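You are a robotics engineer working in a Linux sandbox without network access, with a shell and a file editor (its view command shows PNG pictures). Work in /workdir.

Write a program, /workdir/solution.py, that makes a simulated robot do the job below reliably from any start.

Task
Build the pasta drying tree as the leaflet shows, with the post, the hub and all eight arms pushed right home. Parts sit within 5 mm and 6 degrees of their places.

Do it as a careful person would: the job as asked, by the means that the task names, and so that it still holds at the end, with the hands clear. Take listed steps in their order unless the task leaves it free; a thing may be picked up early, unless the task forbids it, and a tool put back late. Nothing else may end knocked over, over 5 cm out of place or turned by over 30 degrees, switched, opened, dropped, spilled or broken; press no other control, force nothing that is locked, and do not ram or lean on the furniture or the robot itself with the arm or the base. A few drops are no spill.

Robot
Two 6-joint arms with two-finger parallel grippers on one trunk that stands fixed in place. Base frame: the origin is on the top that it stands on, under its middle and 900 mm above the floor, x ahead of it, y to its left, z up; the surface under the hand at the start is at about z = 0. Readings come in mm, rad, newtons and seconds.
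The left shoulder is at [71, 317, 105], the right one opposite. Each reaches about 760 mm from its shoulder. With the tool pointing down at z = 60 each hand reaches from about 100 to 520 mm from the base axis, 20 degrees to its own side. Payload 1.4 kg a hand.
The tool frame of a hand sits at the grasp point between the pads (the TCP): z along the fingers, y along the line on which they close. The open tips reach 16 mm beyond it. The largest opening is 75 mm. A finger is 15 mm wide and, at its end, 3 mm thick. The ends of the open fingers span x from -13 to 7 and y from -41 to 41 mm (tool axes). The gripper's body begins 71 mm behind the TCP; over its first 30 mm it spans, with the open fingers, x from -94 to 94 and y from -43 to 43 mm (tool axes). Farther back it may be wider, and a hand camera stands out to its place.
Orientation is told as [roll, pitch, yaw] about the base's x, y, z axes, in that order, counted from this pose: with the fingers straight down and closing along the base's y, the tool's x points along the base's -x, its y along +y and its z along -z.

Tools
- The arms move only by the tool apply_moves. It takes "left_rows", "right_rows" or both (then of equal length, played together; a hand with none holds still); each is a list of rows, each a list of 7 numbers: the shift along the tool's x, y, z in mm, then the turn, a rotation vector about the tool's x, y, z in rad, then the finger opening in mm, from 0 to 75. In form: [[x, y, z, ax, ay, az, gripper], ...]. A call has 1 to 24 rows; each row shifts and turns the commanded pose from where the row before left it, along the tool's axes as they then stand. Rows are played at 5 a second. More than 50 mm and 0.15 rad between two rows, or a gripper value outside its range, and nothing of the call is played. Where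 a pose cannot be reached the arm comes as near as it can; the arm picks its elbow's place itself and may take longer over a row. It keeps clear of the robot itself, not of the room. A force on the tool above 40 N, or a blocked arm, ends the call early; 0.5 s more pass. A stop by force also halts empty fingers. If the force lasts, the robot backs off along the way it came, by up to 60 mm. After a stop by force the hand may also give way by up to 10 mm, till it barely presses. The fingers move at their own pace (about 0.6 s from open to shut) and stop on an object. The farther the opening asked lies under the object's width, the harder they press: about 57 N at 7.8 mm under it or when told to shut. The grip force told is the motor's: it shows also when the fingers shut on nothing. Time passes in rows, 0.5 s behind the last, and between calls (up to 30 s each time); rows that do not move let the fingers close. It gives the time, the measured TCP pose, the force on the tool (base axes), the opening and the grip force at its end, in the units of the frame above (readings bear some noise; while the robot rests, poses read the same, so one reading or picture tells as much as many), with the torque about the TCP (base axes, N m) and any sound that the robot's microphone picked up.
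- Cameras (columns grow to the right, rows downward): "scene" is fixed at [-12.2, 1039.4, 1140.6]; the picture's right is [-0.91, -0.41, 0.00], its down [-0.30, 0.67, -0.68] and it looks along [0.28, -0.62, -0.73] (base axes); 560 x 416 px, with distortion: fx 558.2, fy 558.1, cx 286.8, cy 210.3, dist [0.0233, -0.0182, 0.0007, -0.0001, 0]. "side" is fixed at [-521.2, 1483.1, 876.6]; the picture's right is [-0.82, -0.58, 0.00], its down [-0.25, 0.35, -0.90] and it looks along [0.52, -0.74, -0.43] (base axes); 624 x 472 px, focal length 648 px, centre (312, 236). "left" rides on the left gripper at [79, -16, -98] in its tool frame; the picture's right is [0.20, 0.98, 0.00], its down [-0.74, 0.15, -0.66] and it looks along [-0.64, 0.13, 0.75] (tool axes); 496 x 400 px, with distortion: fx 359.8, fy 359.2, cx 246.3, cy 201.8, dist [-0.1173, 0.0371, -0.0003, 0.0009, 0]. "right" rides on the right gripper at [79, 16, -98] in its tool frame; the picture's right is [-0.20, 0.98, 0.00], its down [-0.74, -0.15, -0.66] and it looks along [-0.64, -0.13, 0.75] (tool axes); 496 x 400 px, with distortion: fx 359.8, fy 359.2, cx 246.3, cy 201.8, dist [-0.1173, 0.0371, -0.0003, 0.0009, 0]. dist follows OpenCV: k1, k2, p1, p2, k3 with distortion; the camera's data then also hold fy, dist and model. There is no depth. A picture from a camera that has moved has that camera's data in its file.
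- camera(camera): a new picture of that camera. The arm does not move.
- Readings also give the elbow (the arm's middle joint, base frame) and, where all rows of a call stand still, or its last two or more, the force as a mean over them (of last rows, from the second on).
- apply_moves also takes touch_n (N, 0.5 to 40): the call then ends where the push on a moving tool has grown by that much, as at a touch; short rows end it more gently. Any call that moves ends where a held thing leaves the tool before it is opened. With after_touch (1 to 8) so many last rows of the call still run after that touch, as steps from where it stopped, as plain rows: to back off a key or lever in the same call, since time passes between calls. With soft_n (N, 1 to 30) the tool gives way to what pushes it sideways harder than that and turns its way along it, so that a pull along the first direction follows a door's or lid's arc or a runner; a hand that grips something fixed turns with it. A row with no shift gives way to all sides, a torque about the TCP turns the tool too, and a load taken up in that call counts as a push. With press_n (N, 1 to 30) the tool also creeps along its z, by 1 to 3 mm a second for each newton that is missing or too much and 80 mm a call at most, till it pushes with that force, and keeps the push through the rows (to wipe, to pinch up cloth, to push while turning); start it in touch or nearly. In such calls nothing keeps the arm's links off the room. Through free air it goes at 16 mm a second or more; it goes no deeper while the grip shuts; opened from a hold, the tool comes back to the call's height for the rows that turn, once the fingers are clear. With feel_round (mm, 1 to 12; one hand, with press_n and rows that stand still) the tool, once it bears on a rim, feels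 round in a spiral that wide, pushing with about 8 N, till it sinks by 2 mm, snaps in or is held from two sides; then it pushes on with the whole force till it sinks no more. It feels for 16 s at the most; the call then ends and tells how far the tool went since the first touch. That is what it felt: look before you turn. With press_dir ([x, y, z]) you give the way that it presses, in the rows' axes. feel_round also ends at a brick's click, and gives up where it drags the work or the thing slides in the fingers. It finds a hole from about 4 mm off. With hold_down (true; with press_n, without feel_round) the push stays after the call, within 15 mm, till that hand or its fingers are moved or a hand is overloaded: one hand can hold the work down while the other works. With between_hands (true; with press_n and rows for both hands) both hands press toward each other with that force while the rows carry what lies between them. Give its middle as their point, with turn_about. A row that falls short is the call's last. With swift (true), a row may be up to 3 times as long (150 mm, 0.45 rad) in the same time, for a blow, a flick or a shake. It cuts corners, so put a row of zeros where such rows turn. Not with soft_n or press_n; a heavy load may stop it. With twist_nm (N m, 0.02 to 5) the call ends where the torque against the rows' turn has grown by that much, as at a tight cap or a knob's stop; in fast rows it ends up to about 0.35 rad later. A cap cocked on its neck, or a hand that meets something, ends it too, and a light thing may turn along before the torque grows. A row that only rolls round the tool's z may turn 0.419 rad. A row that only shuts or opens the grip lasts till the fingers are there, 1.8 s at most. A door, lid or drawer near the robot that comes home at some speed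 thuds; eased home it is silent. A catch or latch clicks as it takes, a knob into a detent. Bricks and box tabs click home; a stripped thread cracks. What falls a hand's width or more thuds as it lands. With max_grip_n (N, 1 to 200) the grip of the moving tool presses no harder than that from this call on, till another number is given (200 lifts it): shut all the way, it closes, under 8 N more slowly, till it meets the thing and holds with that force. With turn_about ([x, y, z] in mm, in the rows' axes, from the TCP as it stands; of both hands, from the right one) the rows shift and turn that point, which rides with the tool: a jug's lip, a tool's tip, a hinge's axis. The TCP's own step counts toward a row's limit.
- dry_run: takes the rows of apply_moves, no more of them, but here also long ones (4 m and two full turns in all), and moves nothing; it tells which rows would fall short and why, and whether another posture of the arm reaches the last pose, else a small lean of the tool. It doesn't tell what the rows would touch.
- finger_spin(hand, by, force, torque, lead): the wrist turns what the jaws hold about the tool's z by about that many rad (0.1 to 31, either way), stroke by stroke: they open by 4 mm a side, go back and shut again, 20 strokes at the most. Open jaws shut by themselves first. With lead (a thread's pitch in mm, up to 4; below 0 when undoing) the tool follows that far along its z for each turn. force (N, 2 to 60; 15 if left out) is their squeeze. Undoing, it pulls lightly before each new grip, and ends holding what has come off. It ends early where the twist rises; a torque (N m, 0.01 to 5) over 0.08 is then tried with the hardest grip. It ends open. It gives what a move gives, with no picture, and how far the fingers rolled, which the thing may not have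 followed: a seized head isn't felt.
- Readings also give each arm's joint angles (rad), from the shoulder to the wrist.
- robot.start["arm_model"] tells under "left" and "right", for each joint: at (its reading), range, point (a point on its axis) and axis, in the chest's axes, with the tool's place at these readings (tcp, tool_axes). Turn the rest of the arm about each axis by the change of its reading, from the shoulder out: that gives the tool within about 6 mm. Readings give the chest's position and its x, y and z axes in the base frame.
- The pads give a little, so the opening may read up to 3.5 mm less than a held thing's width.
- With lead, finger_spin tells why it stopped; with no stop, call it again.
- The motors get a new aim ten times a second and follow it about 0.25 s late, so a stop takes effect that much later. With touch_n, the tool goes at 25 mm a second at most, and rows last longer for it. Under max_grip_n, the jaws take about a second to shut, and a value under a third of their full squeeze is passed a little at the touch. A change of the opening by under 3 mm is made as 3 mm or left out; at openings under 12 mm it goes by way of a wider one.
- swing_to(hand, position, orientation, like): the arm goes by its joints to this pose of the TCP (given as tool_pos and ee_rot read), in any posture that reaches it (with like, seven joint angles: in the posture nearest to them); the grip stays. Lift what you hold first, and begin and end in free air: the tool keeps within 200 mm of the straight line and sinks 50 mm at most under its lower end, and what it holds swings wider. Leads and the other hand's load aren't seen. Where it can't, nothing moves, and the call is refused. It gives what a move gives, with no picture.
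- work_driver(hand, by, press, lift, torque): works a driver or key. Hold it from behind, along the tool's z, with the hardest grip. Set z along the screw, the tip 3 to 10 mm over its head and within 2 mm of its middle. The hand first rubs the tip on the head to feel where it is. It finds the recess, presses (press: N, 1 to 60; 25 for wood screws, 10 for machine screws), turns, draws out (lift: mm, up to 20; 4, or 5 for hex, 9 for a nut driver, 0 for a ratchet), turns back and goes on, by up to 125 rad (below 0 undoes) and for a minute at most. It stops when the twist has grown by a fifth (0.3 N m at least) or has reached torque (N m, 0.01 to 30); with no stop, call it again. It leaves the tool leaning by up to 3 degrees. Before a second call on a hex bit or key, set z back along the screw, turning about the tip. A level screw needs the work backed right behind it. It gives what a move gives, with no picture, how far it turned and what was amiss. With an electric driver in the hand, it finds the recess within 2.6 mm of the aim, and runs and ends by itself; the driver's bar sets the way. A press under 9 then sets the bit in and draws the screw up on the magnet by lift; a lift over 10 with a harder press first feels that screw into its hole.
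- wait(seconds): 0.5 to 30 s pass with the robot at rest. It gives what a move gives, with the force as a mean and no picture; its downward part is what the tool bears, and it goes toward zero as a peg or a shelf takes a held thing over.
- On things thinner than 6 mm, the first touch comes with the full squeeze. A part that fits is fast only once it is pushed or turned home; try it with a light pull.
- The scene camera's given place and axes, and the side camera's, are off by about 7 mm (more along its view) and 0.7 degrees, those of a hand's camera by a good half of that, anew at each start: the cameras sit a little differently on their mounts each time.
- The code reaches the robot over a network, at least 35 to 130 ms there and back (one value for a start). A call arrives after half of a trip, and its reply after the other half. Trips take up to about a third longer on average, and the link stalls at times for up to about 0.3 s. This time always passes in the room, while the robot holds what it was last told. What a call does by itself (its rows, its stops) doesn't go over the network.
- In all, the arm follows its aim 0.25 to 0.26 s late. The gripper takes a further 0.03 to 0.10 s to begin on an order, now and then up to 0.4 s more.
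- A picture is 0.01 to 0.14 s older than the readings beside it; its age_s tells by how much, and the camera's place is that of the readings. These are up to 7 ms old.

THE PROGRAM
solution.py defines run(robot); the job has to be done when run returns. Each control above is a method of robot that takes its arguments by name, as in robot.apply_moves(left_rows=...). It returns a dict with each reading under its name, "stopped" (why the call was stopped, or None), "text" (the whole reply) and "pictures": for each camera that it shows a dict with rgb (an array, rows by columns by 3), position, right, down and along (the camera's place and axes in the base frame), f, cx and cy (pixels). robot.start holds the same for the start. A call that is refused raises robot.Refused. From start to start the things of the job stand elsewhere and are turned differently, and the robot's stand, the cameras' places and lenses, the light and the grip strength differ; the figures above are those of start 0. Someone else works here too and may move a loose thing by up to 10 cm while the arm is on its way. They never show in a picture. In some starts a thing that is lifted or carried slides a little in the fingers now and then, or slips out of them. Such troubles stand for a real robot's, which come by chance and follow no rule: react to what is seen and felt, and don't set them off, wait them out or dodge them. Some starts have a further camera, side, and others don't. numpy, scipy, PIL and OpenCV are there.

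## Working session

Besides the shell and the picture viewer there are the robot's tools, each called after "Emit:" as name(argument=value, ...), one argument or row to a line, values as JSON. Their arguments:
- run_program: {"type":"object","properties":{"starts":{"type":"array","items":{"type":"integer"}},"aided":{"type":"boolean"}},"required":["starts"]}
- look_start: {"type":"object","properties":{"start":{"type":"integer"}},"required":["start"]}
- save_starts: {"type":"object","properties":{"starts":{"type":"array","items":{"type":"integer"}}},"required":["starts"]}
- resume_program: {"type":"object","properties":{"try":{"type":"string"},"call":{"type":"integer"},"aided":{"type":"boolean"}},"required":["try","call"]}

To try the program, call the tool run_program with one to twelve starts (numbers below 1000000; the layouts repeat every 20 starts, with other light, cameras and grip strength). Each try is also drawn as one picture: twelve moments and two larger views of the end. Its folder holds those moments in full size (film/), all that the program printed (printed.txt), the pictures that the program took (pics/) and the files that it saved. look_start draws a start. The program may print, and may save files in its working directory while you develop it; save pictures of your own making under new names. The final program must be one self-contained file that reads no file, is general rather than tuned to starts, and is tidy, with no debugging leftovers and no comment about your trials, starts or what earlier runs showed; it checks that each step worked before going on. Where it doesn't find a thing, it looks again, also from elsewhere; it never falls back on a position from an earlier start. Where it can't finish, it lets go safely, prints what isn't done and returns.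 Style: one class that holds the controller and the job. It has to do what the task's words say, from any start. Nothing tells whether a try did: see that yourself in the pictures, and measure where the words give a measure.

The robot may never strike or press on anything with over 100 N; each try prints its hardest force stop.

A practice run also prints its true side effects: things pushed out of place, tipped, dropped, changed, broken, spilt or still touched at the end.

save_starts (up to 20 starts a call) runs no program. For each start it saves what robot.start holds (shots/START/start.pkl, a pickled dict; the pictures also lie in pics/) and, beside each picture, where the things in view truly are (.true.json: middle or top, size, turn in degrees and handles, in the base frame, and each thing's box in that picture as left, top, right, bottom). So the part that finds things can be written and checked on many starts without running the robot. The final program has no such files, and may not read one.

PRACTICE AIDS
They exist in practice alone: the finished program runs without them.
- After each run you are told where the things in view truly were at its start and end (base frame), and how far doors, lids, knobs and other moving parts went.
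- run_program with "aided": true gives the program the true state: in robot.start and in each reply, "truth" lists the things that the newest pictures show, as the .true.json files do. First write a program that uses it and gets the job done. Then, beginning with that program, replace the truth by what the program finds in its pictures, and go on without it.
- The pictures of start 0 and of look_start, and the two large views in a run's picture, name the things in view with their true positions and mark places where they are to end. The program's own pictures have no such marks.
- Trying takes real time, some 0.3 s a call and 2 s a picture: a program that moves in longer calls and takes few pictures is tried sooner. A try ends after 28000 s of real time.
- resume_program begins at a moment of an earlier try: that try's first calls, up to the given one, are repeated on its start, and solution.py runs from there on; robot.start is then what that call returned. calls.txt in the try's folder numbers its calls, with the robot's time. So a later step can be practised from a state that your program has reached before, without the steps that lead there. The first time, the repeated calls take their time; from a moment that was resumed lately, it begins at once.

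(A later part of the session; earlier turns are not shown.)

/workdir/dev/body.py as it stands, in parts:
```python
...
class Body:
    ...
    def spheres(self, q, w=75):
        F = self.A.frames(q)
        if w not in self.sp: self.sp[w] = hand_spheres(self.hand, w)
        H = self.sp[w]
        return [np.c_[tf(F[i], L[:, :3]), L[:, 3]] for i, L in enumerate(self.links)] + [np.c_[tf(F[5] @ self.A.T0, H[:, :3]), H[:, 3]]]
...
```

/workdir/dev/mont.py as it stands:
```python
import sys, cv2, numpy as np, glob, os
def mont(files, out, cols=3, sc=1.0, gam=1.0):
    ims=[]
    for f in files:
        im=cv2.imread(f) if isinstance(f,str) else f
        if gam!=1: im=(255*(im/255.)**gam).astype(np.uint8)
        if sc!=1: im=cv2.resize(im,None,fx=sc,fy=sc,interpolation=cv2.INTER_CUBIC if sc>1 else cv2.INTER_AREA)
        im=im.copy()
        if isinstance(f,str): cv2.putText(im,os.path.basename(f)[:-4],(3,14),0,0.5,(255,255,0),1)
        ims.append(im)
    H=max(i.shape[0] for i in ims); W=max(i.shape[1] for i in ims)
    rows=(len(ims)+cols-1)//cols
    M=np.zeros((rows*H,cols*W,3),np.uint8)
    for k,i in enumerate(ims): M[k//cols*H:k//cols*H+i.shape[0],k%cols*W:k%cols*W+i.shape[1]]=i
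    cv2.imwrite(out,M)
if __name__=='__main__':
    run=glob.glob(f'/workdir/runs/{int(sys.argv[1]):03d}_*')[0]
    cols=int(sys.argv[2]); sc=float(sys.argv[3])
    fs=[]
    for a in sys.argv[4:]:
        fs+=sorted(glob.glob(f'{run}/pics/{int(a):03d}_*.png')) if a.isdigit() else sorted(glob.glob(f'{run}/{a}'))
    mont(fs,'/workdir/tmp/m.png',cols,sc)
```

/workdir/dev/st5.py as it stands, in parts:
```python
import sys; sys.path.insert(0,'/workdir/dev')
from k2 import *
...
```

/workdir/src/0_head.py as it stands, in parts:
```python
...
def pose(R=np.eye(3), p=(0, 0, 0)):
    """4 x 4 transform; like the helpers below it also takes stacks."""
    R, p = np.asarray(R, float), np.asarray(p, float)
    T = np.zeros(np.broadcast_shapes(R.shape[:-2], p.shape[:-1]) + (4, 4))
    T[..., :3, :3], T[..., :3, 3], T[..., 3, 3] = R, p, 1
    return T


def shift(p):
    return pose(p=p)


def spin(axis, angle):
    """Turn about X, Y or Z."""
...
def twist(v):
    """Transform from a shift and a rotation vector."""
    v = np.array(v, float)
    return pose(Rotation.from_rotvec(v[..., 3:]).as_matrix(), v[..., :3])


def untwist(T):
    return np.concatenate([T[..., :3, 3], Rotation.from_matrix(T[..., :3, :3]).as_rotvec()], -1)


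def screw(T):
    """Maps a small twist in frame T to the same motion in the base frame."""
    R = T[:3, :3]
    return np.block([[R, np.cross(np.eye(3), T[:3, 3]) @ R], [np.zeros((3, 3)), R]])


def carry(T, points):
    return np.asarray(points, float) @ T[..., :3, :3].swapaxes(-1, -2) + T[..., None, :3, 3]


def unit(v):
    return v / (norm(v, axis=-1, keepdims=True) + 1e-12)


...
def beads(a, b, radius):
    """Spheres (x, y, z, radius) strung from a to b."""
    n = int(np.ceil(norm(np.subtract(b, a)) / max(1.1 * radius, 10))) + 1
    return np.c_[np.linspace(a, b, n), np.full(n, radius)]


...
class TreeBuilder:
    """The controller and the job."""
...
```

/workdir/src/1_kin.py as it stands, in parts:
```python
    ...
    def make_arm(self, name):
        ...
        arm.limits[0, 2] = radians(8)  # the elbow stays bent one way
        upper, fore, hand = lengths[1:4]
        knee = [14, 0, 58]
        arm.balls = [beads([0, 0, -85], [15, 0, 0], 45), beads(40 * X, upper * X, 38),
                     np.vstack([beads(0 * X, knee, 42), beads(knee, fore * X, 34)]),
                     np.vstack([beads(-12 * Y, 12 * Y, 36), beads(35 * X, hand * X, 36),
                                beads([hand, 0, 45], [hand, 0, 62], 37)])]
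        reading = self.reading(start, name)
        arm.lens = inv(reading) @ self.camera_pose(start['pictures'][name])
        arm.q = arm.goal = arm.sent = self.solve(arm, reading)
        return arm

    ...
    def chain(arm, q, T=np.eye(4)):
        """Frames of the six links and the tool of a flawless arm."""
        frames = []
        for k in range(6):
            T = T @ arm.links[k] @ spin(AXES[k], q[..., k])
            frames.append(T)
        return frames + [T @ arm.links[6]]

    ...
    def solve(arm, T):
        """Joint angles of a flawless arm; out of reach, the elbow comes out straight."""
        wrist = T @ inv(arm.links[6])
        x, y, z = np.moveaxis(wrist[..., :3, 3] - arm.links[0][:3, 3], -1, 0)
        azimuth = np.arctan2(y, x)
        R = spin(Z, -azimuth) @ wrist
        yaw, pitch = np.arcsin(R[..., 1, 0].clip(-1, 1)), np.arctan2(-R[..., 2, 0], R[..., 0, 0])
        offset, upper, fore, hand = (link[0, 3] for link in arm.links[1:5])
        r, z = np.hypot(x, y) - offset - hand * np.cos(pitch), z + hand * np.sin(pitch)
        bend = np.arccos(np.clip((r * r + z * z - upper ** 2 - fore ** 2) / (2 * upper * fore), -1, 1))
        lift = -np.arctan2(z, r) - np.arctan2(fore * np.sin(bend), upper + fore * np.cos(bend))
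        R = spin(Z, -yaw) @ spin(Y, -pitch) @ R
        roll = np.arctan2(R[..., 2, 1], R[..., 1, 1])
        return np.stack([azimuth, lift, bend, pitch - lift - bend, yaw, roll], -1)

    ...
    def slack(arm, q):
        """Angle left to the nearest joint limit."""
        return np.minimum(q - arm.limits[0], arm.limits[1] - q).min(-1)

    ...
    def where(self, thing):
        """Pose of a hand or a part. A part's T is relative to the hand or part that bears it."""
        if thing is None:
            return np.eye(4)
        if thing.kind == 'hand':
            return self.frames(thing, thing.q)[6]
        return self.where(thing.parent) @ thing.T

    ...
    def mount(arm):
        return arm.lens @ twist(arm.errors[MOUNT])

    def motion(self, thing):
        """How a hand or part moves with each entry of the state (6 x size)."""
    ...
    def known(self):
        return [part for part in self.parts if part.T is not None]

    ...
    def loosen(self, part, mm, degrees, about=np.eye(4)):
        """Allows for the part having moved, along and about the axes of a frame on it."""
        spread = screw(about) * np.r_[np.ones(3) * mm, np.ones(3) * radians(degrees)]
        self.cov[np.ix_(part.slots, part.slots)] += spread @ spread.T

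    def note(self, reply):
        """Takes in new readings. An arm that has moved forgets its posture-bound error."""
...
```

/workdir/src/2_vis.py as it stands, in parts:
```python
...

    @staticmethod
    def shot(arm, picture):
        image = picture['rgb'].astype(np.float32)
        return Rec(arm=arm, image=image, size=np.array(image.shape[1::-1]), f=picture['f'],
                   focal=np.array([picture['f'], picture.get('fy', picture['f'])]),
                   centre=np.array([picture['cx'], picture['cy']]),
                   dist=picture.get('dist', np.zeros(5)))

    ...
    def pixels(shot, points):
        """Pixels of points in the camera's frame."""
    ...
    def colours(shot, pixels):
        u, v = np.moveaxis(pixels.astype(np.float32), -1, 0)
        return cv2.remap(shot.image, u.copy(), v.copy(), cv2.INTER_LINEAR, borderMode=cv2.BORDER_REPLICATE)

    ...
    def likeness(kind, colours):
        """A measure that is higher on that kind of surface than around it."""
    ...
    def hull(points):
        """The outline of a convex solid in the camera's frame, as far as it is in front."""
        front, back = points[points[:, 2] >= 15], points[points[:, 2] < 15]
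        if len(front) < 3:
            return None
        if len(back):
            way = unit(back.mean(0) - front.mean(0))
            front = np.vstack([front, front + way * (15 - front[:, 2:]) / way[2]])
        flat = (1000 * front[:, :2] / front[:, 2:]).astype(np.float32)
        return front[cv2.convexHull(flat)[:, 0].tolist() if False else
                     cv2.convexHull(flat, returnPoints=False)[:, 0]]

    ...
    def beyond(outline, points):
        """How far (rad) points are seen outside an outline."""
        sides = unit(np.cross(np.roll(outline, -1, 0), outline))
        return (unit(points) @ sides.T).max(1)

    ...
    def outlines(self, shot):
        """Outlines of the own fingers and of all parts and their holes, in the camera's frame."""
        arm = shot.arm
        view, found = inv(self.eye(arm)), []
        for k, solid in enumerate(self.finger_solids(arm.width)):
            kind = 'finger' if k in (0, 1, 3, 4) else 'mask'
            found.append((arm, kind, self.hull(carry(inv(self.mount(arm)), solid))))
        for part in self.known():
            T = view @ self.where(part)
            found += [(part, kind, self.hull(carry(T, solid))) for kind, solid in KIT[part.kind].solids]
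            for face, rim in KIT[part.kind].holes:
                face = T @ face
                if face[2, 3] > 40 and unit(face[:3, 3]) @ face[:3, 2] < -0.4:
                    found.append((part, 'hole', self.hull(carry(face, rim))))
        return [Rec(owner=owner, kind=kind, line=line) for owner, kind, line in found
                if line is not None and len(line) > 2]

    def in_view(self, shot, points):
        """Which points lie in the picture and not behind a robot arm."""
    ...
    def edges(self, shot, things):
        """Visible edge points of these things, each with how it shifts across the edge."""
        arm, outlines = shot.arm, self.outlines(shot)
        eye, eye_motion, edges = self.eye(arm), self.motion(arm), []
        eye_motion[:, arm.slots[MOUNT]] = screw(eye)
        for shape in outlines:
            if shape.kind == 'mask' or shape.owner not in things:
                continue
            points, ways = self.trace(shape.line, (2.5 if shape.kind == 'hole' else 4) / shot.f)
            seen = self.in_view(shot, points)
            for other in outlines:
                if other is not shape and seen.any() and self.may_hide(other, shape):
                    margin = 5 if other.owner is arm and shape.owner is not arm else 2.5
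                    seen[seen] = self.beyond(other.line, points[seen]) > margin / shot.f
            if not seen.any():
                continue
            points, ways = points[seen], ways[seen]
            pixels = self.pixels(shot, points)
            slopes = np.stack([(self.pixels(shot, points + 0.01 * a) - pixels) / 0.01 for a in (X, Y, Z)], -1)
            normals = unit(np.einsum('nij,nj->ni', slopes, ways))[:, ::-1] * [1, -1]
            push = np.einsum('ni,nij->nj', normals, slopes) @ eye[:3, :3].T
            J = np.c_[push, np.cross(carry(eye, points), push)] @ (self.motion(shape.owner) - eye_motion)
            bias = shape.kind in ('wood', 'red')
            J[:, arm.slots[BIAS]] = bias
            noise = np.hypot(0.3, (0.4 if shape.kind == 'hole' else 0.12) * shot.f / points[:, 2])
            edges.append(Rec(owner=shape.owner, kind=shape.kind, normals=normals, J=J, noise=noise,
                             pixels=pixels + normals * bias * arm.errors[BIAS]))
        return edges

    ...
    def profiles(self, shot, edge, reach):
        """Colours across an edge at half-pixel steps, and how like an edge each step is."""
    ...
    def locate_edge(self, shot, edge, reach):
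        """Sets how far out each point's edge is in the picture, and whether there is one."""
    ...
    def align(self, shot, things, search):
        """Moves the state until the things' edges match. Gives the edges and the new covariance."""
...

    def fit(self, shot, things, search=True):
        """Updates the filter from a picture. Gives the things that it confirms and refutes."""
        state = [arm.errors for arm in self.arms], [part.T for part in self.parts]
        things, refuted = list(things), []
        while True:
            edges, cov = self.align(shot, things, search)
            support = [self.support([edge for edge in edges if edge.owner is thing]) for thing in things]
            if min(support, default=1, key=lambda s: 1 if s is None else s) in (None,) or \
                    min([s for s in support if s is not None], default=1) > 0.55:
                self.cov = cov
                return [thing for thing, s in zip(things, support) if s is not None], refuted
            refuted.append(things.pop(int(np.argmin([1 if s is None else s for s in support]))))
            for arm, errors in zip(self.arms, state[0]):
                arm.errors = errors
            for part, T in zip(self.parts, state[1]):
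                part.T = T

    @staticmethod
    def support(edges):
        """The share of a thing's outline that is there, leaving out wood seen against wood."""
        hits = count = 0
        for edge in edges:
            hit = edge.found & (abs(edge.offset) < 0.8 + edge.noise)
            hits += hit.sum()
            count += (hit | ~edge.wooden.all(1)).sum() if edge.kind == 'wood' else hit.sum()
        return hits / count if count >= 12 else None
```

```bash
cd /workdir/src; python3 - <<'EOF'
s=open('2_vis.py').read()
s=s.replace("""        return front[cv2.convexHull(flat)[:, 0].tolist() if False else
                     cv2.convexHull(flat, returnPoints=False)[:, 0]]""","""        return front[cv2.convexHull(flat, returnPoints=False)[:, 0]]""")
a=s.index("    def fit(self"); b=s.index("    @staticmethod\n    def support")
s=s[:a]+'''    def fit(self, shot, things, search=True):
        """Updates the filter from a picture. Gives the things that it confirms and refutes."""
        errors, poses = [arm.errors for arm in self.arms], [part.T for part in self.parts]
        things, refuted = list(things), []
        while True:
            edges, cov = self.align(shot, things, search)
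            support = np.array([self.support([edge for edge in edges if edge.owner is thing])
                                for thing in things])
            if not (support < 0.55).any():
                self.cov = cov
                return [thing for thing, share in zip(things, support) if share > 0], refuted
            refuted.append(things.pop(np.nanargmin(support)))
            for arm, before in zip(self.arms, errors):
                arm.errors = before
            for part, before in zip(self.parts, poses):
                part.T = before

'''+s[b:]
s=s.replace("if count >= 12 else None","if count >= 12 else np.nan")
s=s.replace("return Rec(arm=arm, image=image, size","return Rec(arm=arm, image=image, holes=True, size")
s=s.replace("if face[2, 3] > 40 and unit","if shot.holes and face[2, 3] > 40 and unit")
s+='''    def best_pose(self, shot, part, poses):
        """Of poses with the same outline, takes the one whose holes the picture shows best."""
        scores = []
        for part.T in poses:
            rims = [self.profiles(shot, edge, 2)[1].max(1).clip(0, 0.25)
                    for edge in self.edges(shot, [part]) if edge.kind == 'hole']
            scores.append(np.concatenate(rims + [np.zeros(10)]).mean())
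        part.T = poses[np.argmax(scores)]
        return max(scores) - min(scores)

    def top_view(self, shot, level, kind):
        """The picture laid flat at a height, 2 mm a cell: +1 on that kind of surface, -1 off it,
        0 where it is hidden or shows a known part. Also gives the place of cell (0, 0)."""
        grid = np.stack(np.broadcast_arrays(np.arange(40, 700, 2.0), np.arange(-560, 900, 2.0)[:, None],
                                            level), -1)
        points = carry(inv(self.eye(shot.arm)), grid)
        coarse = points[1::3, 1::3]
        free = self.in_view(shot, coarse.reshape(-1, 3)).reshape(coarse.shape[:2])
        free = np.pad(np.kron(free, np.ones((3, 3), bool)), (0, 2))[:len(grid), :grid.shape[1]]
        for shape in self.outlines(shot):
            if shape.kind != 'hole':
                free[free] = self.beyond(shape.line, points[free]) > 3 / shot.f
        like = self.likeness(kind, self.colours(shot, self.pixels(shot, points)))
        flat = np.clip((like - (0.1 if kind == 'wood' else 0.55)) * 10, -1, 1) * free
        x, y, w, h = cv2.boundingRect(free.astype(np.uint8))
        return flat[y:y + max(h, 1), x:x + max(w, 1)].astype(np.float32), grid[y, x]

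    def spot_round(self, shot, level, kind, radius):
        """The best guess, if any, for the middle of a disc at this height."""
        flat, corner = self.top_view(shot, level, kind)
        r = 2 * np.hypot(*np.mgrid[-60:61, -60:61]) / radius
        core, rim = (cv2.filter2D(flat, -1, mask / mask.sum(), borderType=cv2.BORDER_CONSTANT)
                     for mask in (r < 0.9, (r > 1.1) & (r < 1.1 + 16 / radius)))
        score = (core - rim) * (core > 0.55) * (rim < -0.35)
        row, column = np.unravel_index(score.argmax(), score.shape)
        return [corner + [2 * column, 2 * row, 0]] if score.max() > 0 else []

    def spot_bars(self, shot, level, length, width):
        """Guesses for the poses of bars that lie at this height, best first."""
        flat, corner = self.top_view(shot, level, 'wood')
        size, middle = int(np.hypot(*flat.shape)) + 60, (np.array(flat.shape[::-1]) - 1) / 2
        guesses = []
        for yaw in np.arange(0, pi, radians(2.5)):
            back = 1.0 * spin(Z, yaw)[:2, :3]
            back[:, 2] = middle - back[:, :2].sum(1) * size / 2
            turned = cv2.warpAffine(flat, back, (size, size), flags=cv2.INTER_LINEAR | cv2.WARP_INVERSE_MAP)
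            strip, tip = cv2.blur(turned, (length // 4 * 2 - 1, 3)), cv2.blur(turned, (5, 3))
            aside, ahead = int(0.4 * width + 2), length // 4 + 3
            flanks = -np.maximum(np.roll(strip, aside, 0), np.roll(strip, -aside, 0))
            ends = sum(np.roll(tip, k * (ahead - 7), 1) - np.roll(tip, k * ahead, 1) for k in (-1, 1))
            score = (np.minimum(strip, flanks) + 0.1 * ends) * (ends > 1) * (flanks > 0.3) * (strip > 0.45)
            for row, column in np.argwhere((score > 0) & (score == cv2.dilate(score, np.ones((15, 41))))):
                centre = corner + np.r_[2 * back @ [column, row, 1], 0]
                guesses.append((score[row, column], shift(centre) @ spin(Z, yaw) @ spin(Y, pi / 2)))
        best = []
        for _, T in sorted(guesses, key=lambda guess: -guess[0]):
            if all(norm(carry(inv(other), [T[:3, 3]])[0] / [99, 20, length / 2]) > 1 for other in best):
                best.append(T)
        return best

    def discover(self, shot):
        """Searches a picture for the parts whose place isn't known."""
        for kind in KIT:
            missing = [part for part in self.parts if part.kind == kind and part.T is None]
            if not missing:
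                continue
            if kind == 'foot':
                guesses = [shift(p - 20 * Z) for p in self.spot_round(shot, BOARD + 20, 'wood', 80)]
            elif kind == 'hub':
                guesses = [shift(p - KNOB_LEVEL * Z)
                           for p in self.spot_round(shot, BOARD + KNOB_LEVEL, 'red', 15)]
            else:
                guesses = self.spot_bars(shot, BOARD + 12, *((260, 24) if kind == 'post' else (170, 12)))
            for T in guesses:
                if missing and self.adopt(shot, missing[0], T):
                    missing.pop(0)

    def adopt(self, shot, part, T):
        """Tries a guess for a part that lies loose, and keeps it if the picture bears it out."""
        errors, poses, cov = [arm.errors for arm in self.arms], [p.T for p in self.parts], self.cov.copy()
        height, tilt = (0.5, 0.15) if part.kind == 'foot' else (6, 2)
        self.put(part, None, T, 0, 0)
        self.loosen(part, [25, 25, height], [tilt, tilt, 8], about=pose(T[:3, :3].T))
        shot.holes = False
        good = part in self.fit(shot, [part], search=False)[0]
        shot.holes = True
        if good and part.kind in ('foot', 'hub'):
            period = pi / 2 if part.kind == 'foot' else pi / 4
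            good = self.best_pose(shot, part, part.T @ spin(Z, np.arange(-8, 8) / 16 * period)) > 0.03
            good = good and part in self.fit(shot, [part], search=False)[0]
        if not good:
            self.cov = cov
            for arm, before in zip(self.arms, errors):
                arm.errors = before
            for other, before in zip(self.parts, poses):
                other.T = before
        return good

    def look(self, arm):
        """Takes a picture, updates all that it shows, and gives the parts that it confirms."""
        shot = self.shot(arm, self.robot.camera(camera=arm.name)['pictures'][arm.name])
        seen, refuted = self.fit(shot, self.known())
        for part in refuted:
            if part.parent is None and part is not self.post.parent:
                part.T = None
        missing = [part for part in self.parts if part.T is None]
        self.discover(shot)
        return seen + [part for part in missing if part.T is not None]

'''
open('2_vis.py','w').write(s)
EOF
cat > 3_move.py <<'EOF'
    # ---------------------------------------------------------------- planning

    @staticmethod
    def hand_balls(arm, width):
        side = -1 if arm.name == 'left' else 1
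        balls = [beads([-44, 0, -180], [-44, 0, -110], 31), [[86, 17 * side, -106, 17]],
                 beads([-10, 3 * side, -118], [70, 15 * side, -108], 8)]
        balls += [beads([-78, y, -86], [-8, y, -86], 19) for y in (-27, 0, 27)]
        finger = np.vstack([[[0, 1.5, 11, 5.5], [1, 2.5, 2, 6], [-11, 2, 2, 5.5], [-1, 4, -10, 8],
                             [-20, 3, -10, 7], [-4, 7, -24, 11], [-29, 5, -24, 10]],
                            beads([-46, 9, -43], [-6, 11, -43], 13),
                            beads([-66, 13, -62], [-5, 13, -60], 15)])
        return np.vstack(balls + [(finger + [0, width / 2, 0, 0]) * [1, s, 1, 1] for s in (-1, 1)])

    def balls(self, arm, q, held=True, width=None):
        """Spheres round the base, upper arm, forearm, wrist and hand, with what the hand holds."""
        frames = self.frames(arm, q)
        hand = self.hand_balls(arm, arm.width if width is None else width)
        if held and arm.held:
            load = KIT[arm.held.kind].balls
            hand = np.vstack([hand, np.c_[carry(arm.held.T, load[:, :3]), load[:, 3]]])
        return [np.concatenate([carry(T, B[:, :3]), np.broadcast_to(B[:, 3:], T.shape[:-2] + (len(B), 1))], -1)
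                for T, B in zip(frames[:4] + frames[6:], arm.balls + [hand])]

    @staticmethod
    def between(balls, others):
        """Smallest gap between two sets of spheres."""
        a, b = balls[..., :3], others[..., :3]
        squares = (a * a).sum(-1)[..., None] + (b * b).sum(-1)[..., None, :] - 2 * a @ b.swapaxes(-1, -2)
        return (np.sqrt(squares.clip(0)) - balls[..., 3:] - others[..., None, :, 3]).min((-1, -2))

    def part_gap(self, balls, ignore=()):
        """Smallest gap between spheres and the parts that no hand holds."""
        gap = np.full(balls.shape[:-2], 99.0)
        for part in self.known():
            if part not in ignore and part.parent not in self.arms:
                x, y, z = np.moveaxis(carry(inv(self.where(part)), balls[..., :3]), -1, 0)
                for radius, z0, z1 in KIT[part.kind].hull:
                    out, over = np.hypot(x, y) - radius, np.maximum(z0 - z, z - z1)
                    apart = np.hypot(out.clip(0), over.clip(0)) + np.maximum(out, over).clip(None, 0)
                    gap = np.minimum(gap, (apart - balls[..., 3]).min(-1))
        return gap

    def room_gap(self, balls):
        """Smallest gap to the board, the robot's mast and the clutter round the bench area."""
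        x, y, z, radius = np.moveaxis(balls, -1, 0)
        (_, y0), (x1, y1) = self.bench
        sides = np.maximum.reduce([np.minimum(y - y0, y1 - y), z - 200, 180 - x])
        front = np.maximum(x1 - x, z - 280)
        mast = np.hypot((x - 20).clip(0), y) - 50
        return (np.minimum.reduce([sides, front, mast, np.where(radius < 7.5, z + 10, z) - BOARD]) - radius).min(-1)

    def clearance(self, arm, q, ignore=(), width=None, alone=False):
        """Smallest gap between the arm at q and anything else."""
        base, upper, *outer = self.balls(arm, q, width=width)
        moving = np.concatenate(outer, -2)
        gaps = [self.room_gap(moving), self.part_gap(np.concatenate([upper, moving], -2), ignore),
                self.between(np.concatenate(outer[1:], -2), np.concatenate([base, upper], -2)) - 5]
        if not alone:
            other = self.other(arm)
            gaps.append(self.between(moving, np.vstack(self.balls(other, other.q))) - 10)
        return np.minimum.reduce(gaps)

    def other(self, arm):
        return self.left if arm is self.right else self.right

    def margin(self, arm, tools, **options):
        """For rows of tool poses: the least room, in mm or in degrees to a joint limit."""
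        q = self.aim(arm, tools)
        room = np.degrees(self.slack(arm, q)).min(-1)
        near = np.flatnonzero(room > 0)
        for k in np.array_split(near, 1 + len(near) * q.shape[1] // 150) if len(near) else ():
            room[k] = np.minimum(room[k], self.clearance(arm, q[k], **options).min(-1))
        return room

    def route(self, arm, goal):
        """A clear path of joint angles to the goal, by growing a random tree from either end."""
        ends = np.array([arm.goal, goal])
        room = self.clearance(arm, ends)

        def clear(a, b):
            q = np.linspace(a, b, int(norm((b - a) * LEVERS) / 14) + 2)
            away = norm((q[:, None] - ends) * LEVERS, axis=-1)
            return (self.clearance(arm, q) > np.minimum((room - 2 + away / 12).min(1), 22)).all()

        trees = [[[end]] for end in ends]
        path = list(ends) if clear(*ends) else None
        for k in range(0 if path else 1500):
            target = ends[0] + self.rng.random() * (goal - ends[0]) + self.rng.normal(size=6) * (0.25 + k / 500)
            target = target.clip(arm.limits[0] + 0.07, arm.limits[1] - 0.07)
            grown, facing = (min(tree, key=lambda branch: norm((branch[-1] - target) * LEVERS))
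                             for tree in (trees[k % 2], trees[1 - k % 2]))
            way = target - grown[-1]
            node = grown[-1] + way * min(1, self.rng.uniform(40, 220) / norm(way * LEVERS))
            if clear(grown[-1], node):
                trees[k % 2].append(grown + [node])
                if clear(node, facing[-1]):
                    path = (grown + [node] + facing[::-1])[::-1 if k % 2 else 1]
                    break
        if path is None:
            raise RuntimeError(f'no clear way for the {arm.name} arm')
        short = [0]
        while short[-1] < len(path) - 1:
            short.append(next(k for k in range(len(path) - 1, short[-1], -1)
                              if k == short[-1] + 1 or clear(path[short[-1]], path[k])))
        return [path[k] for k in short[1:]]

    def viewpoint(self, arm, point, distance, way, ignore=()):
        """Joint angles from which the camera sees a point, looking about along the given way."""
        point = np.asarray(point, float)
        heading = np.arctan2(*(point - arm.links[0][:3, 3])[1::-1])
        yaw, pitch, roll, column, row, far = self.rng.uniform(
            [-1.7, -0.3, -2.2, -0.25, -0.36, 0.85], [1.7, 1.9, 2.2, 0.25, -0.22, 1.2], (6000, 6)).T
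        eyes = spin(Z, heading + yaw) @ spin(Y, -pitch) @ DOWN @ spin(Z, roll) @ self.mount(arm)
        rays = np.einsum('nij,nj->ni', eyes[:, :3, :3], unit(np.c_[column, row, np.ones(len(row))]))
        eyes[:, :3, 3] = point - distance * far[:, None] * rays
        q = self.aim(arm, eyes @ inv(self.mount(arm)))
        cost = np.arccos(rays @ unit(np.asarray(way, float))) + norm((q - arm.q) * LEVERS, axis=1) / 2000
        order = [k for k in np.argsort(cost) if self.slack(arm, q[k]) > 0.08][:900]
        other = np.vstack(self.balls(self.other(arm), self.other(arm).q, held=False))
        for batch in (order[k:k + 60] for k in range(0, len(order), 60)):
            sight = np.linspace(eyes[batch, :3, 3], point - 30 * rays[batch], 14, axis=1)
            sight = np.concatenate([sight, np.full(sight.shape[:2] + (1,), 10)], -1)
            good = ((self.clearance(arm, q[batch]) > 22) & (self.between(sight, other) > 0)
                    & (self.part_gap(sight, ignore) > -4))
            if good.any():
                return q[batch[good.argmax()]]
        return None

    # ---------------------------------------------------------------- moving

    def play(self, paths, **options):
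        """Sends (arm, joint commands) pairs of equal length as rows."""
        for k in range(0, len(paths[0][1]), 24):
            rows = {}
            for arm, path in paths:
                tools = self.chain(arm, np.vstack([arm.sent, path[k:k + 24]]))[6]
                steps = untwist(inv(tools[:-1]) @ tools[1:])
                rows[arm.name + '_rows'] = np.c_[steps, np.full(len(steps), arm.grip)].tolist()
                arm.sent = path[k:k + 24][-1]
            reply = self.robot.apply_moves(**rows, **options)
            self.note(reply)
            if reply['stopped'] or any('out of reach' in key for key in reply):
                for arm, _ in paths:
                    arm.sent = arm.goal = arm.q
                    arm.trim, arm.load = np.zeros(6), np.zeros(6)
                raise RuntimeError(f"the move was stopped: {reply['stopped'] or 'out of reach'}")

    def follow(self, routes, pace=28.0, rest=1, **options):
        """Moves arms along (arm, joint waypoints) pairs together, at about pace mm a row."""
        curves = []
        for arm, waypoints in routes:
            arm.goal = waypoints[-1]
            bend = arm.trim - arm.load / STIFFNESS
            nodes = np.vstack([arm.sent, np.clip(np.add(waypoints, bend), *arm.limits + [[0.004], [-0.004]])])
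            fine = np.vstack([nodes[:1]] + [np.linspace(a, b, 21)[1:] for a, b in zip(nodes, nodes[1:])])
            tools = self.chain(arm, fine)[6]
            steps = untwist(inv(tools[:-1]) @ tools[1:])
            cost = np.maximum(norm(steps[:, :3], axis=1), 230 * norm(steps[:, 3:], axis=1)) + 1e-6
            curves.append((np.r_[0, np.cumsum(cost)], fine))
        count = int(max(length[-1] for length, _ in curves) / pace) + 1
        at = np.r_[np.arange(1, count + 1) / count, np.ones(rest)]
        self.play([(arm, np.array([np.interp(at * length[-1], length, column) for column in fine.T]).T)
                   for (arm, _), (length, fine) in zip(routes, curves)], **options)

    def go(self, arm, goal):
        """Takes a clear way to these joint angles."""
        arm.trim = np.zeros(6)
        self.follow([(arm, self.route(arm, goal))], rest=2)

    def straight(self, arm, T):
        """Joint waypoints of the straight line to the tool pose T."""
        start = self.frames(arm, arm.goal)[6]
        q = self.aim(arm, start @ twist(np.linspace(0, 1, 9)[1:, None] * untwist(inv(start) @ T)))
        if self.slack(arm, q).min() < 0:
            raise RuntimeError(f'the {arm.name} arm is at a joint limit')
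        return q

    def slide(self, arm, T, pace=12.0, **options):
        self.follow([(arm, self.straight(arm, T))], pace, **options)

    def fingers(self, arms, opening):
        for arm in arms:
            arm.grip = float(opening)
        self.play([(arm, np.tile(arm.sent, (4, 1))) for arm in arms])

    def view(self, arm, point, distance, way, ignore=()):
        """Looks at a point from a good place. Gives the parts that the picture confirms."""
        q = self.viewpoint(arm, point, distance, way, ignore)
        if q is None:
            return []
        self.go(arm, q)
        return self.look(arm)

EOF
cat > 4_job.py <<'EOF'
    # ---------------------------------------------------------------- the job

    def survey(self):
        """Finds the parts, and with them the errors of both arms."""
        for arm in self.arms:
            self.fit(self.shot(arm, self.robot.start['pictures'][arm.name]), [arm])
        for arm in self.arms:
            self.slide(arm, shift([-30, -np.sign(arm.links[0][1, 3]) * 30, 20]) @ self.where(arm), 25)
        for arm, ys in ((self.left, (520, 380, 200)), (self.right, (-120, 20, 150))):
            for y in ys:
                self.view(arm, [390, y, BOARD], 290, [0.5, 0, -1])
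            self.park(arm)

    def park(self, arm):
        side = np.sign(arm.links[0][1, 3])
        self.go(arm, np.radians([25 * side, -120, 105, 75, 0, 0]))


def run(robot):
    TreeBuilder(robot).build()
EOF
cat > /workdir/dev/dbg.py <<'EOF'
"""Development harness: logs calls, draws overlays, saves checkpoints."""
import sys, pickle, time, copy, os, traceback
import numpy as np, cv2
sys.path.insert(0,'/workdir/dev')
import main
from main import *
np.set_printoptions(suppress=True, precision=2, linewidth=200)
class Proxy:
    def __init__(s, robot): s._r=robot; s.log=[('start',{},robot.start)]; s.start=robot.start; s.Refused=robot.Refused
    def __getattr__(s, name):
        f=getattr(s._r,name)
        def call(**kw):
            r=f(**kw); s.log.append((name,kw,r))
            extra={k:v for k,v in r.items() if not k.startswith(('left_','right_','chest')) and k not in ('stopped','text','pictures','truth','time_s','taken')}
            if r.get('stopped') or extra: print('   !',len(s.log)-1,r.get('stopped'),extra)
            return r
        return call
def overlay(b, shot, sc=2):
    im=cv2.resize(shot.image[:,:,::-1].astype(np.uint8),None,fx=sc,fy=sc,interpolation=cv2.INTER_CUBIC)
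    for e in b.edges(shot,b.known()+[shot.arm]):
        b.locate_edge(shot,e,3); hit=e.found&(abs(e.offset)<0.8+e.noise)
        for p,h in zip((e.pixels+.5)*sc-.5,hit): cv2.circle(im,tuple(np.round(p).astype(int)),1,(255,0,0) if h else (0,0,255),-1)
    return im
def state(b):
    return {k:v for k,v in b.__dict__.items() if k not in('robot','reply','last')}
class Dev(TreeBuilder):
    def __init__(s, robot, ckpt=None):
        os.makedirs('ov',exist_ok=True); os.makedirs('st',exist_ok=True)
        p=Proxy(robot); s.base_call=0
        if ckpt:
            s.__dict__.update(pickle.load(open(ckpt,'rb'))); s.robot=p; s.base_call=int(os.path.basename(ckpt)[:4]); s.reply=robot.start
        else: super().__init__(p)
    @property
    def n(s): return len(s.robot.log)-1+s.base_call
    def mark(s,tag=''):
        pickle.dump(state(s),open('st/%04d%s.pkl'%(s.n,tag),'wb'))
        if tag: print('== mark',s.n,tag,'t',s.reply.get('time_s'))
    def shot(s,arm,pic):
        s.last=TreeBuilder.shot(arm,pic); return s.last
    def look(s,arm,*a,**k):
        s.mark(); t=time.process_time()
        before=s.eye(arm); P=[None if p.T is None else inv(before)@s.where(p) for p in s.parts]
        seen=super().look(arm,*a,**k); e=s.eye(arm)
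        d=[(p.name.replace(' ',''),'new' if T is None else round(float(norm((inv(e)@s.where(p)-T)[:3,3])),1)) for p,T in zip(s.parts,P) if p in seen]
        lost=[p.name for p,T in zip(s.parts,P) if T is not None and p.T is None]
        print('look',s.n,arm.name[0],' '.join('%s:%s'%x for x in d),'LOST %s'%lost if lost else '','%.1fs'%(time.process_time()-t))
        cv2.imwrite('ov/%04d.jpg'%s.n,overlay(s,s.last),[1,88])
        return seen
    def dump(s):
        for p in s.known():
            T=s.where(p); G=s.motion(p); C=inv(screw(T))@G; sd=np.sqrt(np.diag(C@s.cov@C.T))*[1,1,1,57.3,57.3,57.3]
            print('  ',p.name,T[:3,3],'z',T[:3,2],'x',T[:3,0],'sd',sd)
        for a in s.arms:
            print('  ',a.name,np.degrees(a.errors[:30]).reshape(5,6).round(2).tolist(),a.errors[30:]*np.r_[1,1,1,57.3,57.3,57.3,1,1,1,57.3,57.3,57.3,1])
    def save(s): pickle.dump(s.robot.log,open('log.pkl','wb'))
def guard(f):
    def run(robot):
        box=[]
        try: f(robot,box)
        except Exception: traceback.print_exc(file=sys.stdout)
        finally:
            if box: box[0].save()
    return run
EOF
cat > /workdir/dev/mk.sh <<'EOF'
cat /workdir/src/[0-9]_*.py > /workdir/dev/main.py
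EOF
sh /workdir/dev/mk.sh
cat > /workdir/tmp/t1.py <<'EOF'
import sys; sys.path.insert(0,'/workdir/dev')
from dbg import *
import os; os.chdir('/workdir/tmp')
class Replay:
    Refused=Exception
    def __init__(s,log): s.log=log; s.start=log[0][2]
    def camera(s,camera): return s.cur
log=pickle.load(open(f'/workdir/runs/{sys.argv[1]}/log.pkl','rb'))
R=Replay(log); b=Dev(R)
for arm in b.arms: print(b.fit(b.shot(arm,R.start['pictures'][arm.name]),[arm])[1], arm.errors[MOUNT])
k=0
for name,kw,r in log[1:]:
    if name=='camera' and kw['camera'] in('left','right'):
        R.cur=r; b.look(getattr(b,kw['camera'])); k+=1
        if k>=int(sys.argv[2]): break
    elif 'left_tool_pos' in r: b.note(r)
b.dump()
EOF
cd /workdir; export OMP_NUM_THREADS=1; python3 tmp/t1.py 005_start1 60
```

```text
[] [ 0.66 -2.32 -5.34  0.    0.    0.  ]
[] [-5.09  0.87 -9.29  0.   -0.    0.  ]
look 1 l foot0:new  1.7s
look 2 l foot0:3.3  1.9s
look 3 l foot0:0.7  0.9s
look 4 l foot0:2.4 rod3:new rod4:new  1.2s
look 5 l foot0:0.3 hub2:new rod3:1.9 rod4:0.4  2.4s
look 6 l foot0:1.2 hub2:1.9 rod5:new  1.1s
look 7 l foot0:0.7 hub2:0.9 rod5:10.2  0.9s
look 8 l foot0:0.7 hub2:1.0 rod5:2.2  1.1s
look 9 l foot0:3.0 hub2:4.2 LOST ['rod 5'] 1.4s
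look 10 l foot0:3.7 hub2:5.3 rod3:5.4  1.2s
look 11 l foot0:2.8 hub2:3.5  0.9s
look 12 l foot0:0.3 rod5:new  0.9s
look 13 l foot0:1.4 hub2:1.9 rod5:12.1  0.9s
look 14 l foot0:0.6 hub2:0.5 LOST ['rod 5'] 1.2s
look 15 l foot0:0.2 hub2:0.8 rod5:new  1.0s
look 16 l foot0:1.2 post1:new hub2:1.9 rod3:1.8 rod4:2.3 rod5:7.8  1.5s
look 17 l foot0:1.1 hub2:1.2 rod5:7.5  1.0s
look 18 l foot0:1.3 hub2:1.7 rod5:2.0  1.0s
look 19 l foot0:0.6 rod5:1.2 rod6:new  1.1s
look 20 l foot0:0.3 hub2:0.5 rod5:10.9  0.9s
look 21 l foot0:0.8 hub2:0.9 LOST ['rod 5'] 1.3s
look 22 l foot0:0.6 hub2:0.4 rod5:new  1.0s
look 23 l foot0:0.7 rod6:10.2 LOST ['rod 5'] 1.6s
look 24 l foot0:1.1 rod5:new rod6:2.5  1.1s
look 25 l foot0:2.8 hub2:2.2 rod5:7.4 rod6:3.6  1.7s
look 26 l foot0:0.7 hub2:0.7 rod5:1.8 rod6:1.6 rod7:new rod8:new  1.4s
look 27 l foot0:1.1 hub2:0.8 rod3:1.1 rod5:2.0 rod6:1.7 rod8:15.8 LOST ['rod 7'] 2.5s
look 28 l foot0:2.1 hub2:2.6 rod5:3.0 rod6:3.0 rod8:2.8  1.7s
look 29 l foot0:1.0 hub2:1.3 rod5:1.3 rod6:1.4 LOST ['rod 8'] 2.1s
look 30 l foot0:0.7 hub2:0.8 rod5:1.4 rod6:1.3 rod7:new  1.3s
look 31 l foot0:1.1 hub2:1.1 rod7:6.3  1.0s
look 32 l foot0:1.0 rod5:1.7 rod6:1.5 rod7:11.6  1.2s
look 33 l foot0:0.9 hub2:0.9 rod6:1.1 rod7:25.5  2.1s
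look 34 l foot0:1.4 hub2:1.9 rod6:0.8 rod7:7.2  1.4s
look 35 l foot0:1.3 hub2:1.5 rod7:2.5  1.0s
look 36 l foot0:1.4 hub2:1.3 rod5:2.0 rod6:1.9 rod7:1.6  1.6s
look 37 r foot0:9.0 rod5:17.6 rod6:15.7 rod7:10.9 rod8:new  1.5s
look 38 r foot0:3.9 rod5:3.9 rod6:3.8 rod7:4.0 rod8:5.4  1.5s
look 39 r foot0:2.1 hub2:2.7 rod5:1.0 rod6:1.0 rod8:1.1 LOST ['rod 7'] 2.1s
look 40 r foot0:3.5 hub2:3.8 rod5:3.2 rod6:3.2 rod8:3.1  1.6s
look 41 r foot0:0.4 hub2:0.4 rod6:0.2  1.4s
look 42 r foot0:1.8 rod6:1.4  1.3s
look 43 r foot0:2.1 hub2:2.3 rod6:1.4  1.4s
look 44 r foot0:0.7 hub2:0.4 rod3:0.5  1.1s
look 45 r foot0:1.0 hub2:1.0 rod6:0.5  1.1s
look 46 r foot0:0.9 hub2:1.1 rod3:1.1  1.5s
look 47 r foot0:1.4 hub2:1.7 rod3:1.9  1.4s
look 48 r foot0:2.0 post1:4.8 hub2:2.5 rod3:2.8 rod6:1.2 rod8:1.0  2.0s
look 49 r foot0:1.3 hub2:1.7 rod5:1.0 rod6:1.1  1.5s
look 50 r foot0:1.3 rod5:0.8 rod6:0.9 rod8:0.8  1.7s
look 51 r foot0:1.3 hub2:1.4 rod6:1.0 rod7:new  1.9s
look 52 r foot0:0.7 hub2:1.1 rod5:0.7 rod6:0.6 rod7:72.8 rod8:0.7  3.3s
   foot 0 [335.41 169.54   7.31] z [0. 0. 1.] x [ 1.    0.02 -0.  ] sd [1.04 1.38 0.47 0.13 0.13 0.47]
   post 1 [383.58 476.36  16.45] z [ 1.   -0.02  0.02] x [ 0.02 -0.   -1.  ] sd [1.56 2.   1.97 1.03 0.81 1.99]
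   hub 2 [495.39 276.36   8.12] z [0. 0. 1.] x [ 0.99  0.17 -0.  ] sd [0.97 1.42 0.64 0.15 0.16 0.37]
   rod 3 [429.49 394.78  24.98] z [ 1.  0. -0.] x [-0.    0.01 -1.  ] sd [0.76 1.31 1.42 0.36 0.2  1.88]
   rod 4 [429.67 438.58  25.6 ] z [ 1.    0.01 -0.01] x [-0.01  0.02 -1.  ] sd [0.96 1.36 1.63 0.6  0.55 1.93]
   rod 5 [ 432.23 -100.63   24.33] z [ 1.    0.01 -0.  ] x [-0.  0. -1.] sd [0.81 1.3  2.23 0.35 0.15 1.73]
   rod 6 [431.86 -56.45  24.25] z [ 1.    0.01 -0.  ] x [-0.   -0.02 -1.  ] sd [0.73 1.3  1.99 0.35 0.15 1.67]
   rod 7 [540.37 166.26  11.05] z [-0.02  1.    0.01] x [-0.    0.01 -1.  ] sd [3.63 3.9  4.58 1.15 1.06 2.  ]
   rod 8 [ 432.37 -144.8    24.38] z [ 1.    0.01 -0.  ] x [-0.   -0.01 -1.  ] sd [0.91 1.31 2.47 0.35 0.22 1.89]
   left [[-0.02, 0.27, -0.24, -4.06, 0.09, -0.18], [0.0, 0.1, 0.16, 0.34, 1.06, -0.01], [0.0, 0.01, -0.01, 0.17, 0.17, -0.02], [-0.11, -0.05, -0.01, 0.02, 0.01, -0.03], [0.0, -0.0, -0.0, -0.0, 0.0, -0.0]] [-4.14 -0.44  4.01 -0.19 -1.22  0.08 -0.06 -2.26 -4.92  0.34  0.47  0.06  0.04]
   right [[0.04, 0.26, 0.37, 0.16, 0.38, -2.55], [0.0, 0.06, 0.03, 0.4, 0.76, 0.05], [0.0, 0.01, 0.01, 0.07, 0.13, 0.1], [-0.08, -0.03, 0.02, -0.01, 0.01, -0.01], [-0.0, 0.0, 0.0, -0.0, -0.0, 0.01]] [16.03  0.45  0.83 -0.07 -1.07 -0.12 -4.56  0.73 -9.42 -0.06 -0.25  0.2   0.05]
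```

```bash
cd /workdir; python3 - <<'EOF'
import sys; sys.path.insert(0,'dev')
from mont import mont
import glob
fs=sorted(glob.glob('tmp/ov/*.jpg')); print(len(fs),fs[:3])
EOF
ls tmp/ov | head -3; sed -i 's/    def camera(s,camera): return s.cur/    def camera(s,camera): return s.cur/' tmp/t1.py; python3 - <<'EOF'
import sys; sys.path.insert(0,'/workdir/dev')
from mont import mont
mont(['/workdir/tmp/ov/%04d.jpg'%k for k in (6,16,26,37,48,52)],'/workdir/tmp/m.png',3,0.66)
EOF
```

```text
52 ['tmp/ov/0001.jpg', 'tmp/ov/0002.jpg', 'tmp/ov/0003.jpg']
0001.jpg
0002.jpg
0003.jpg
```

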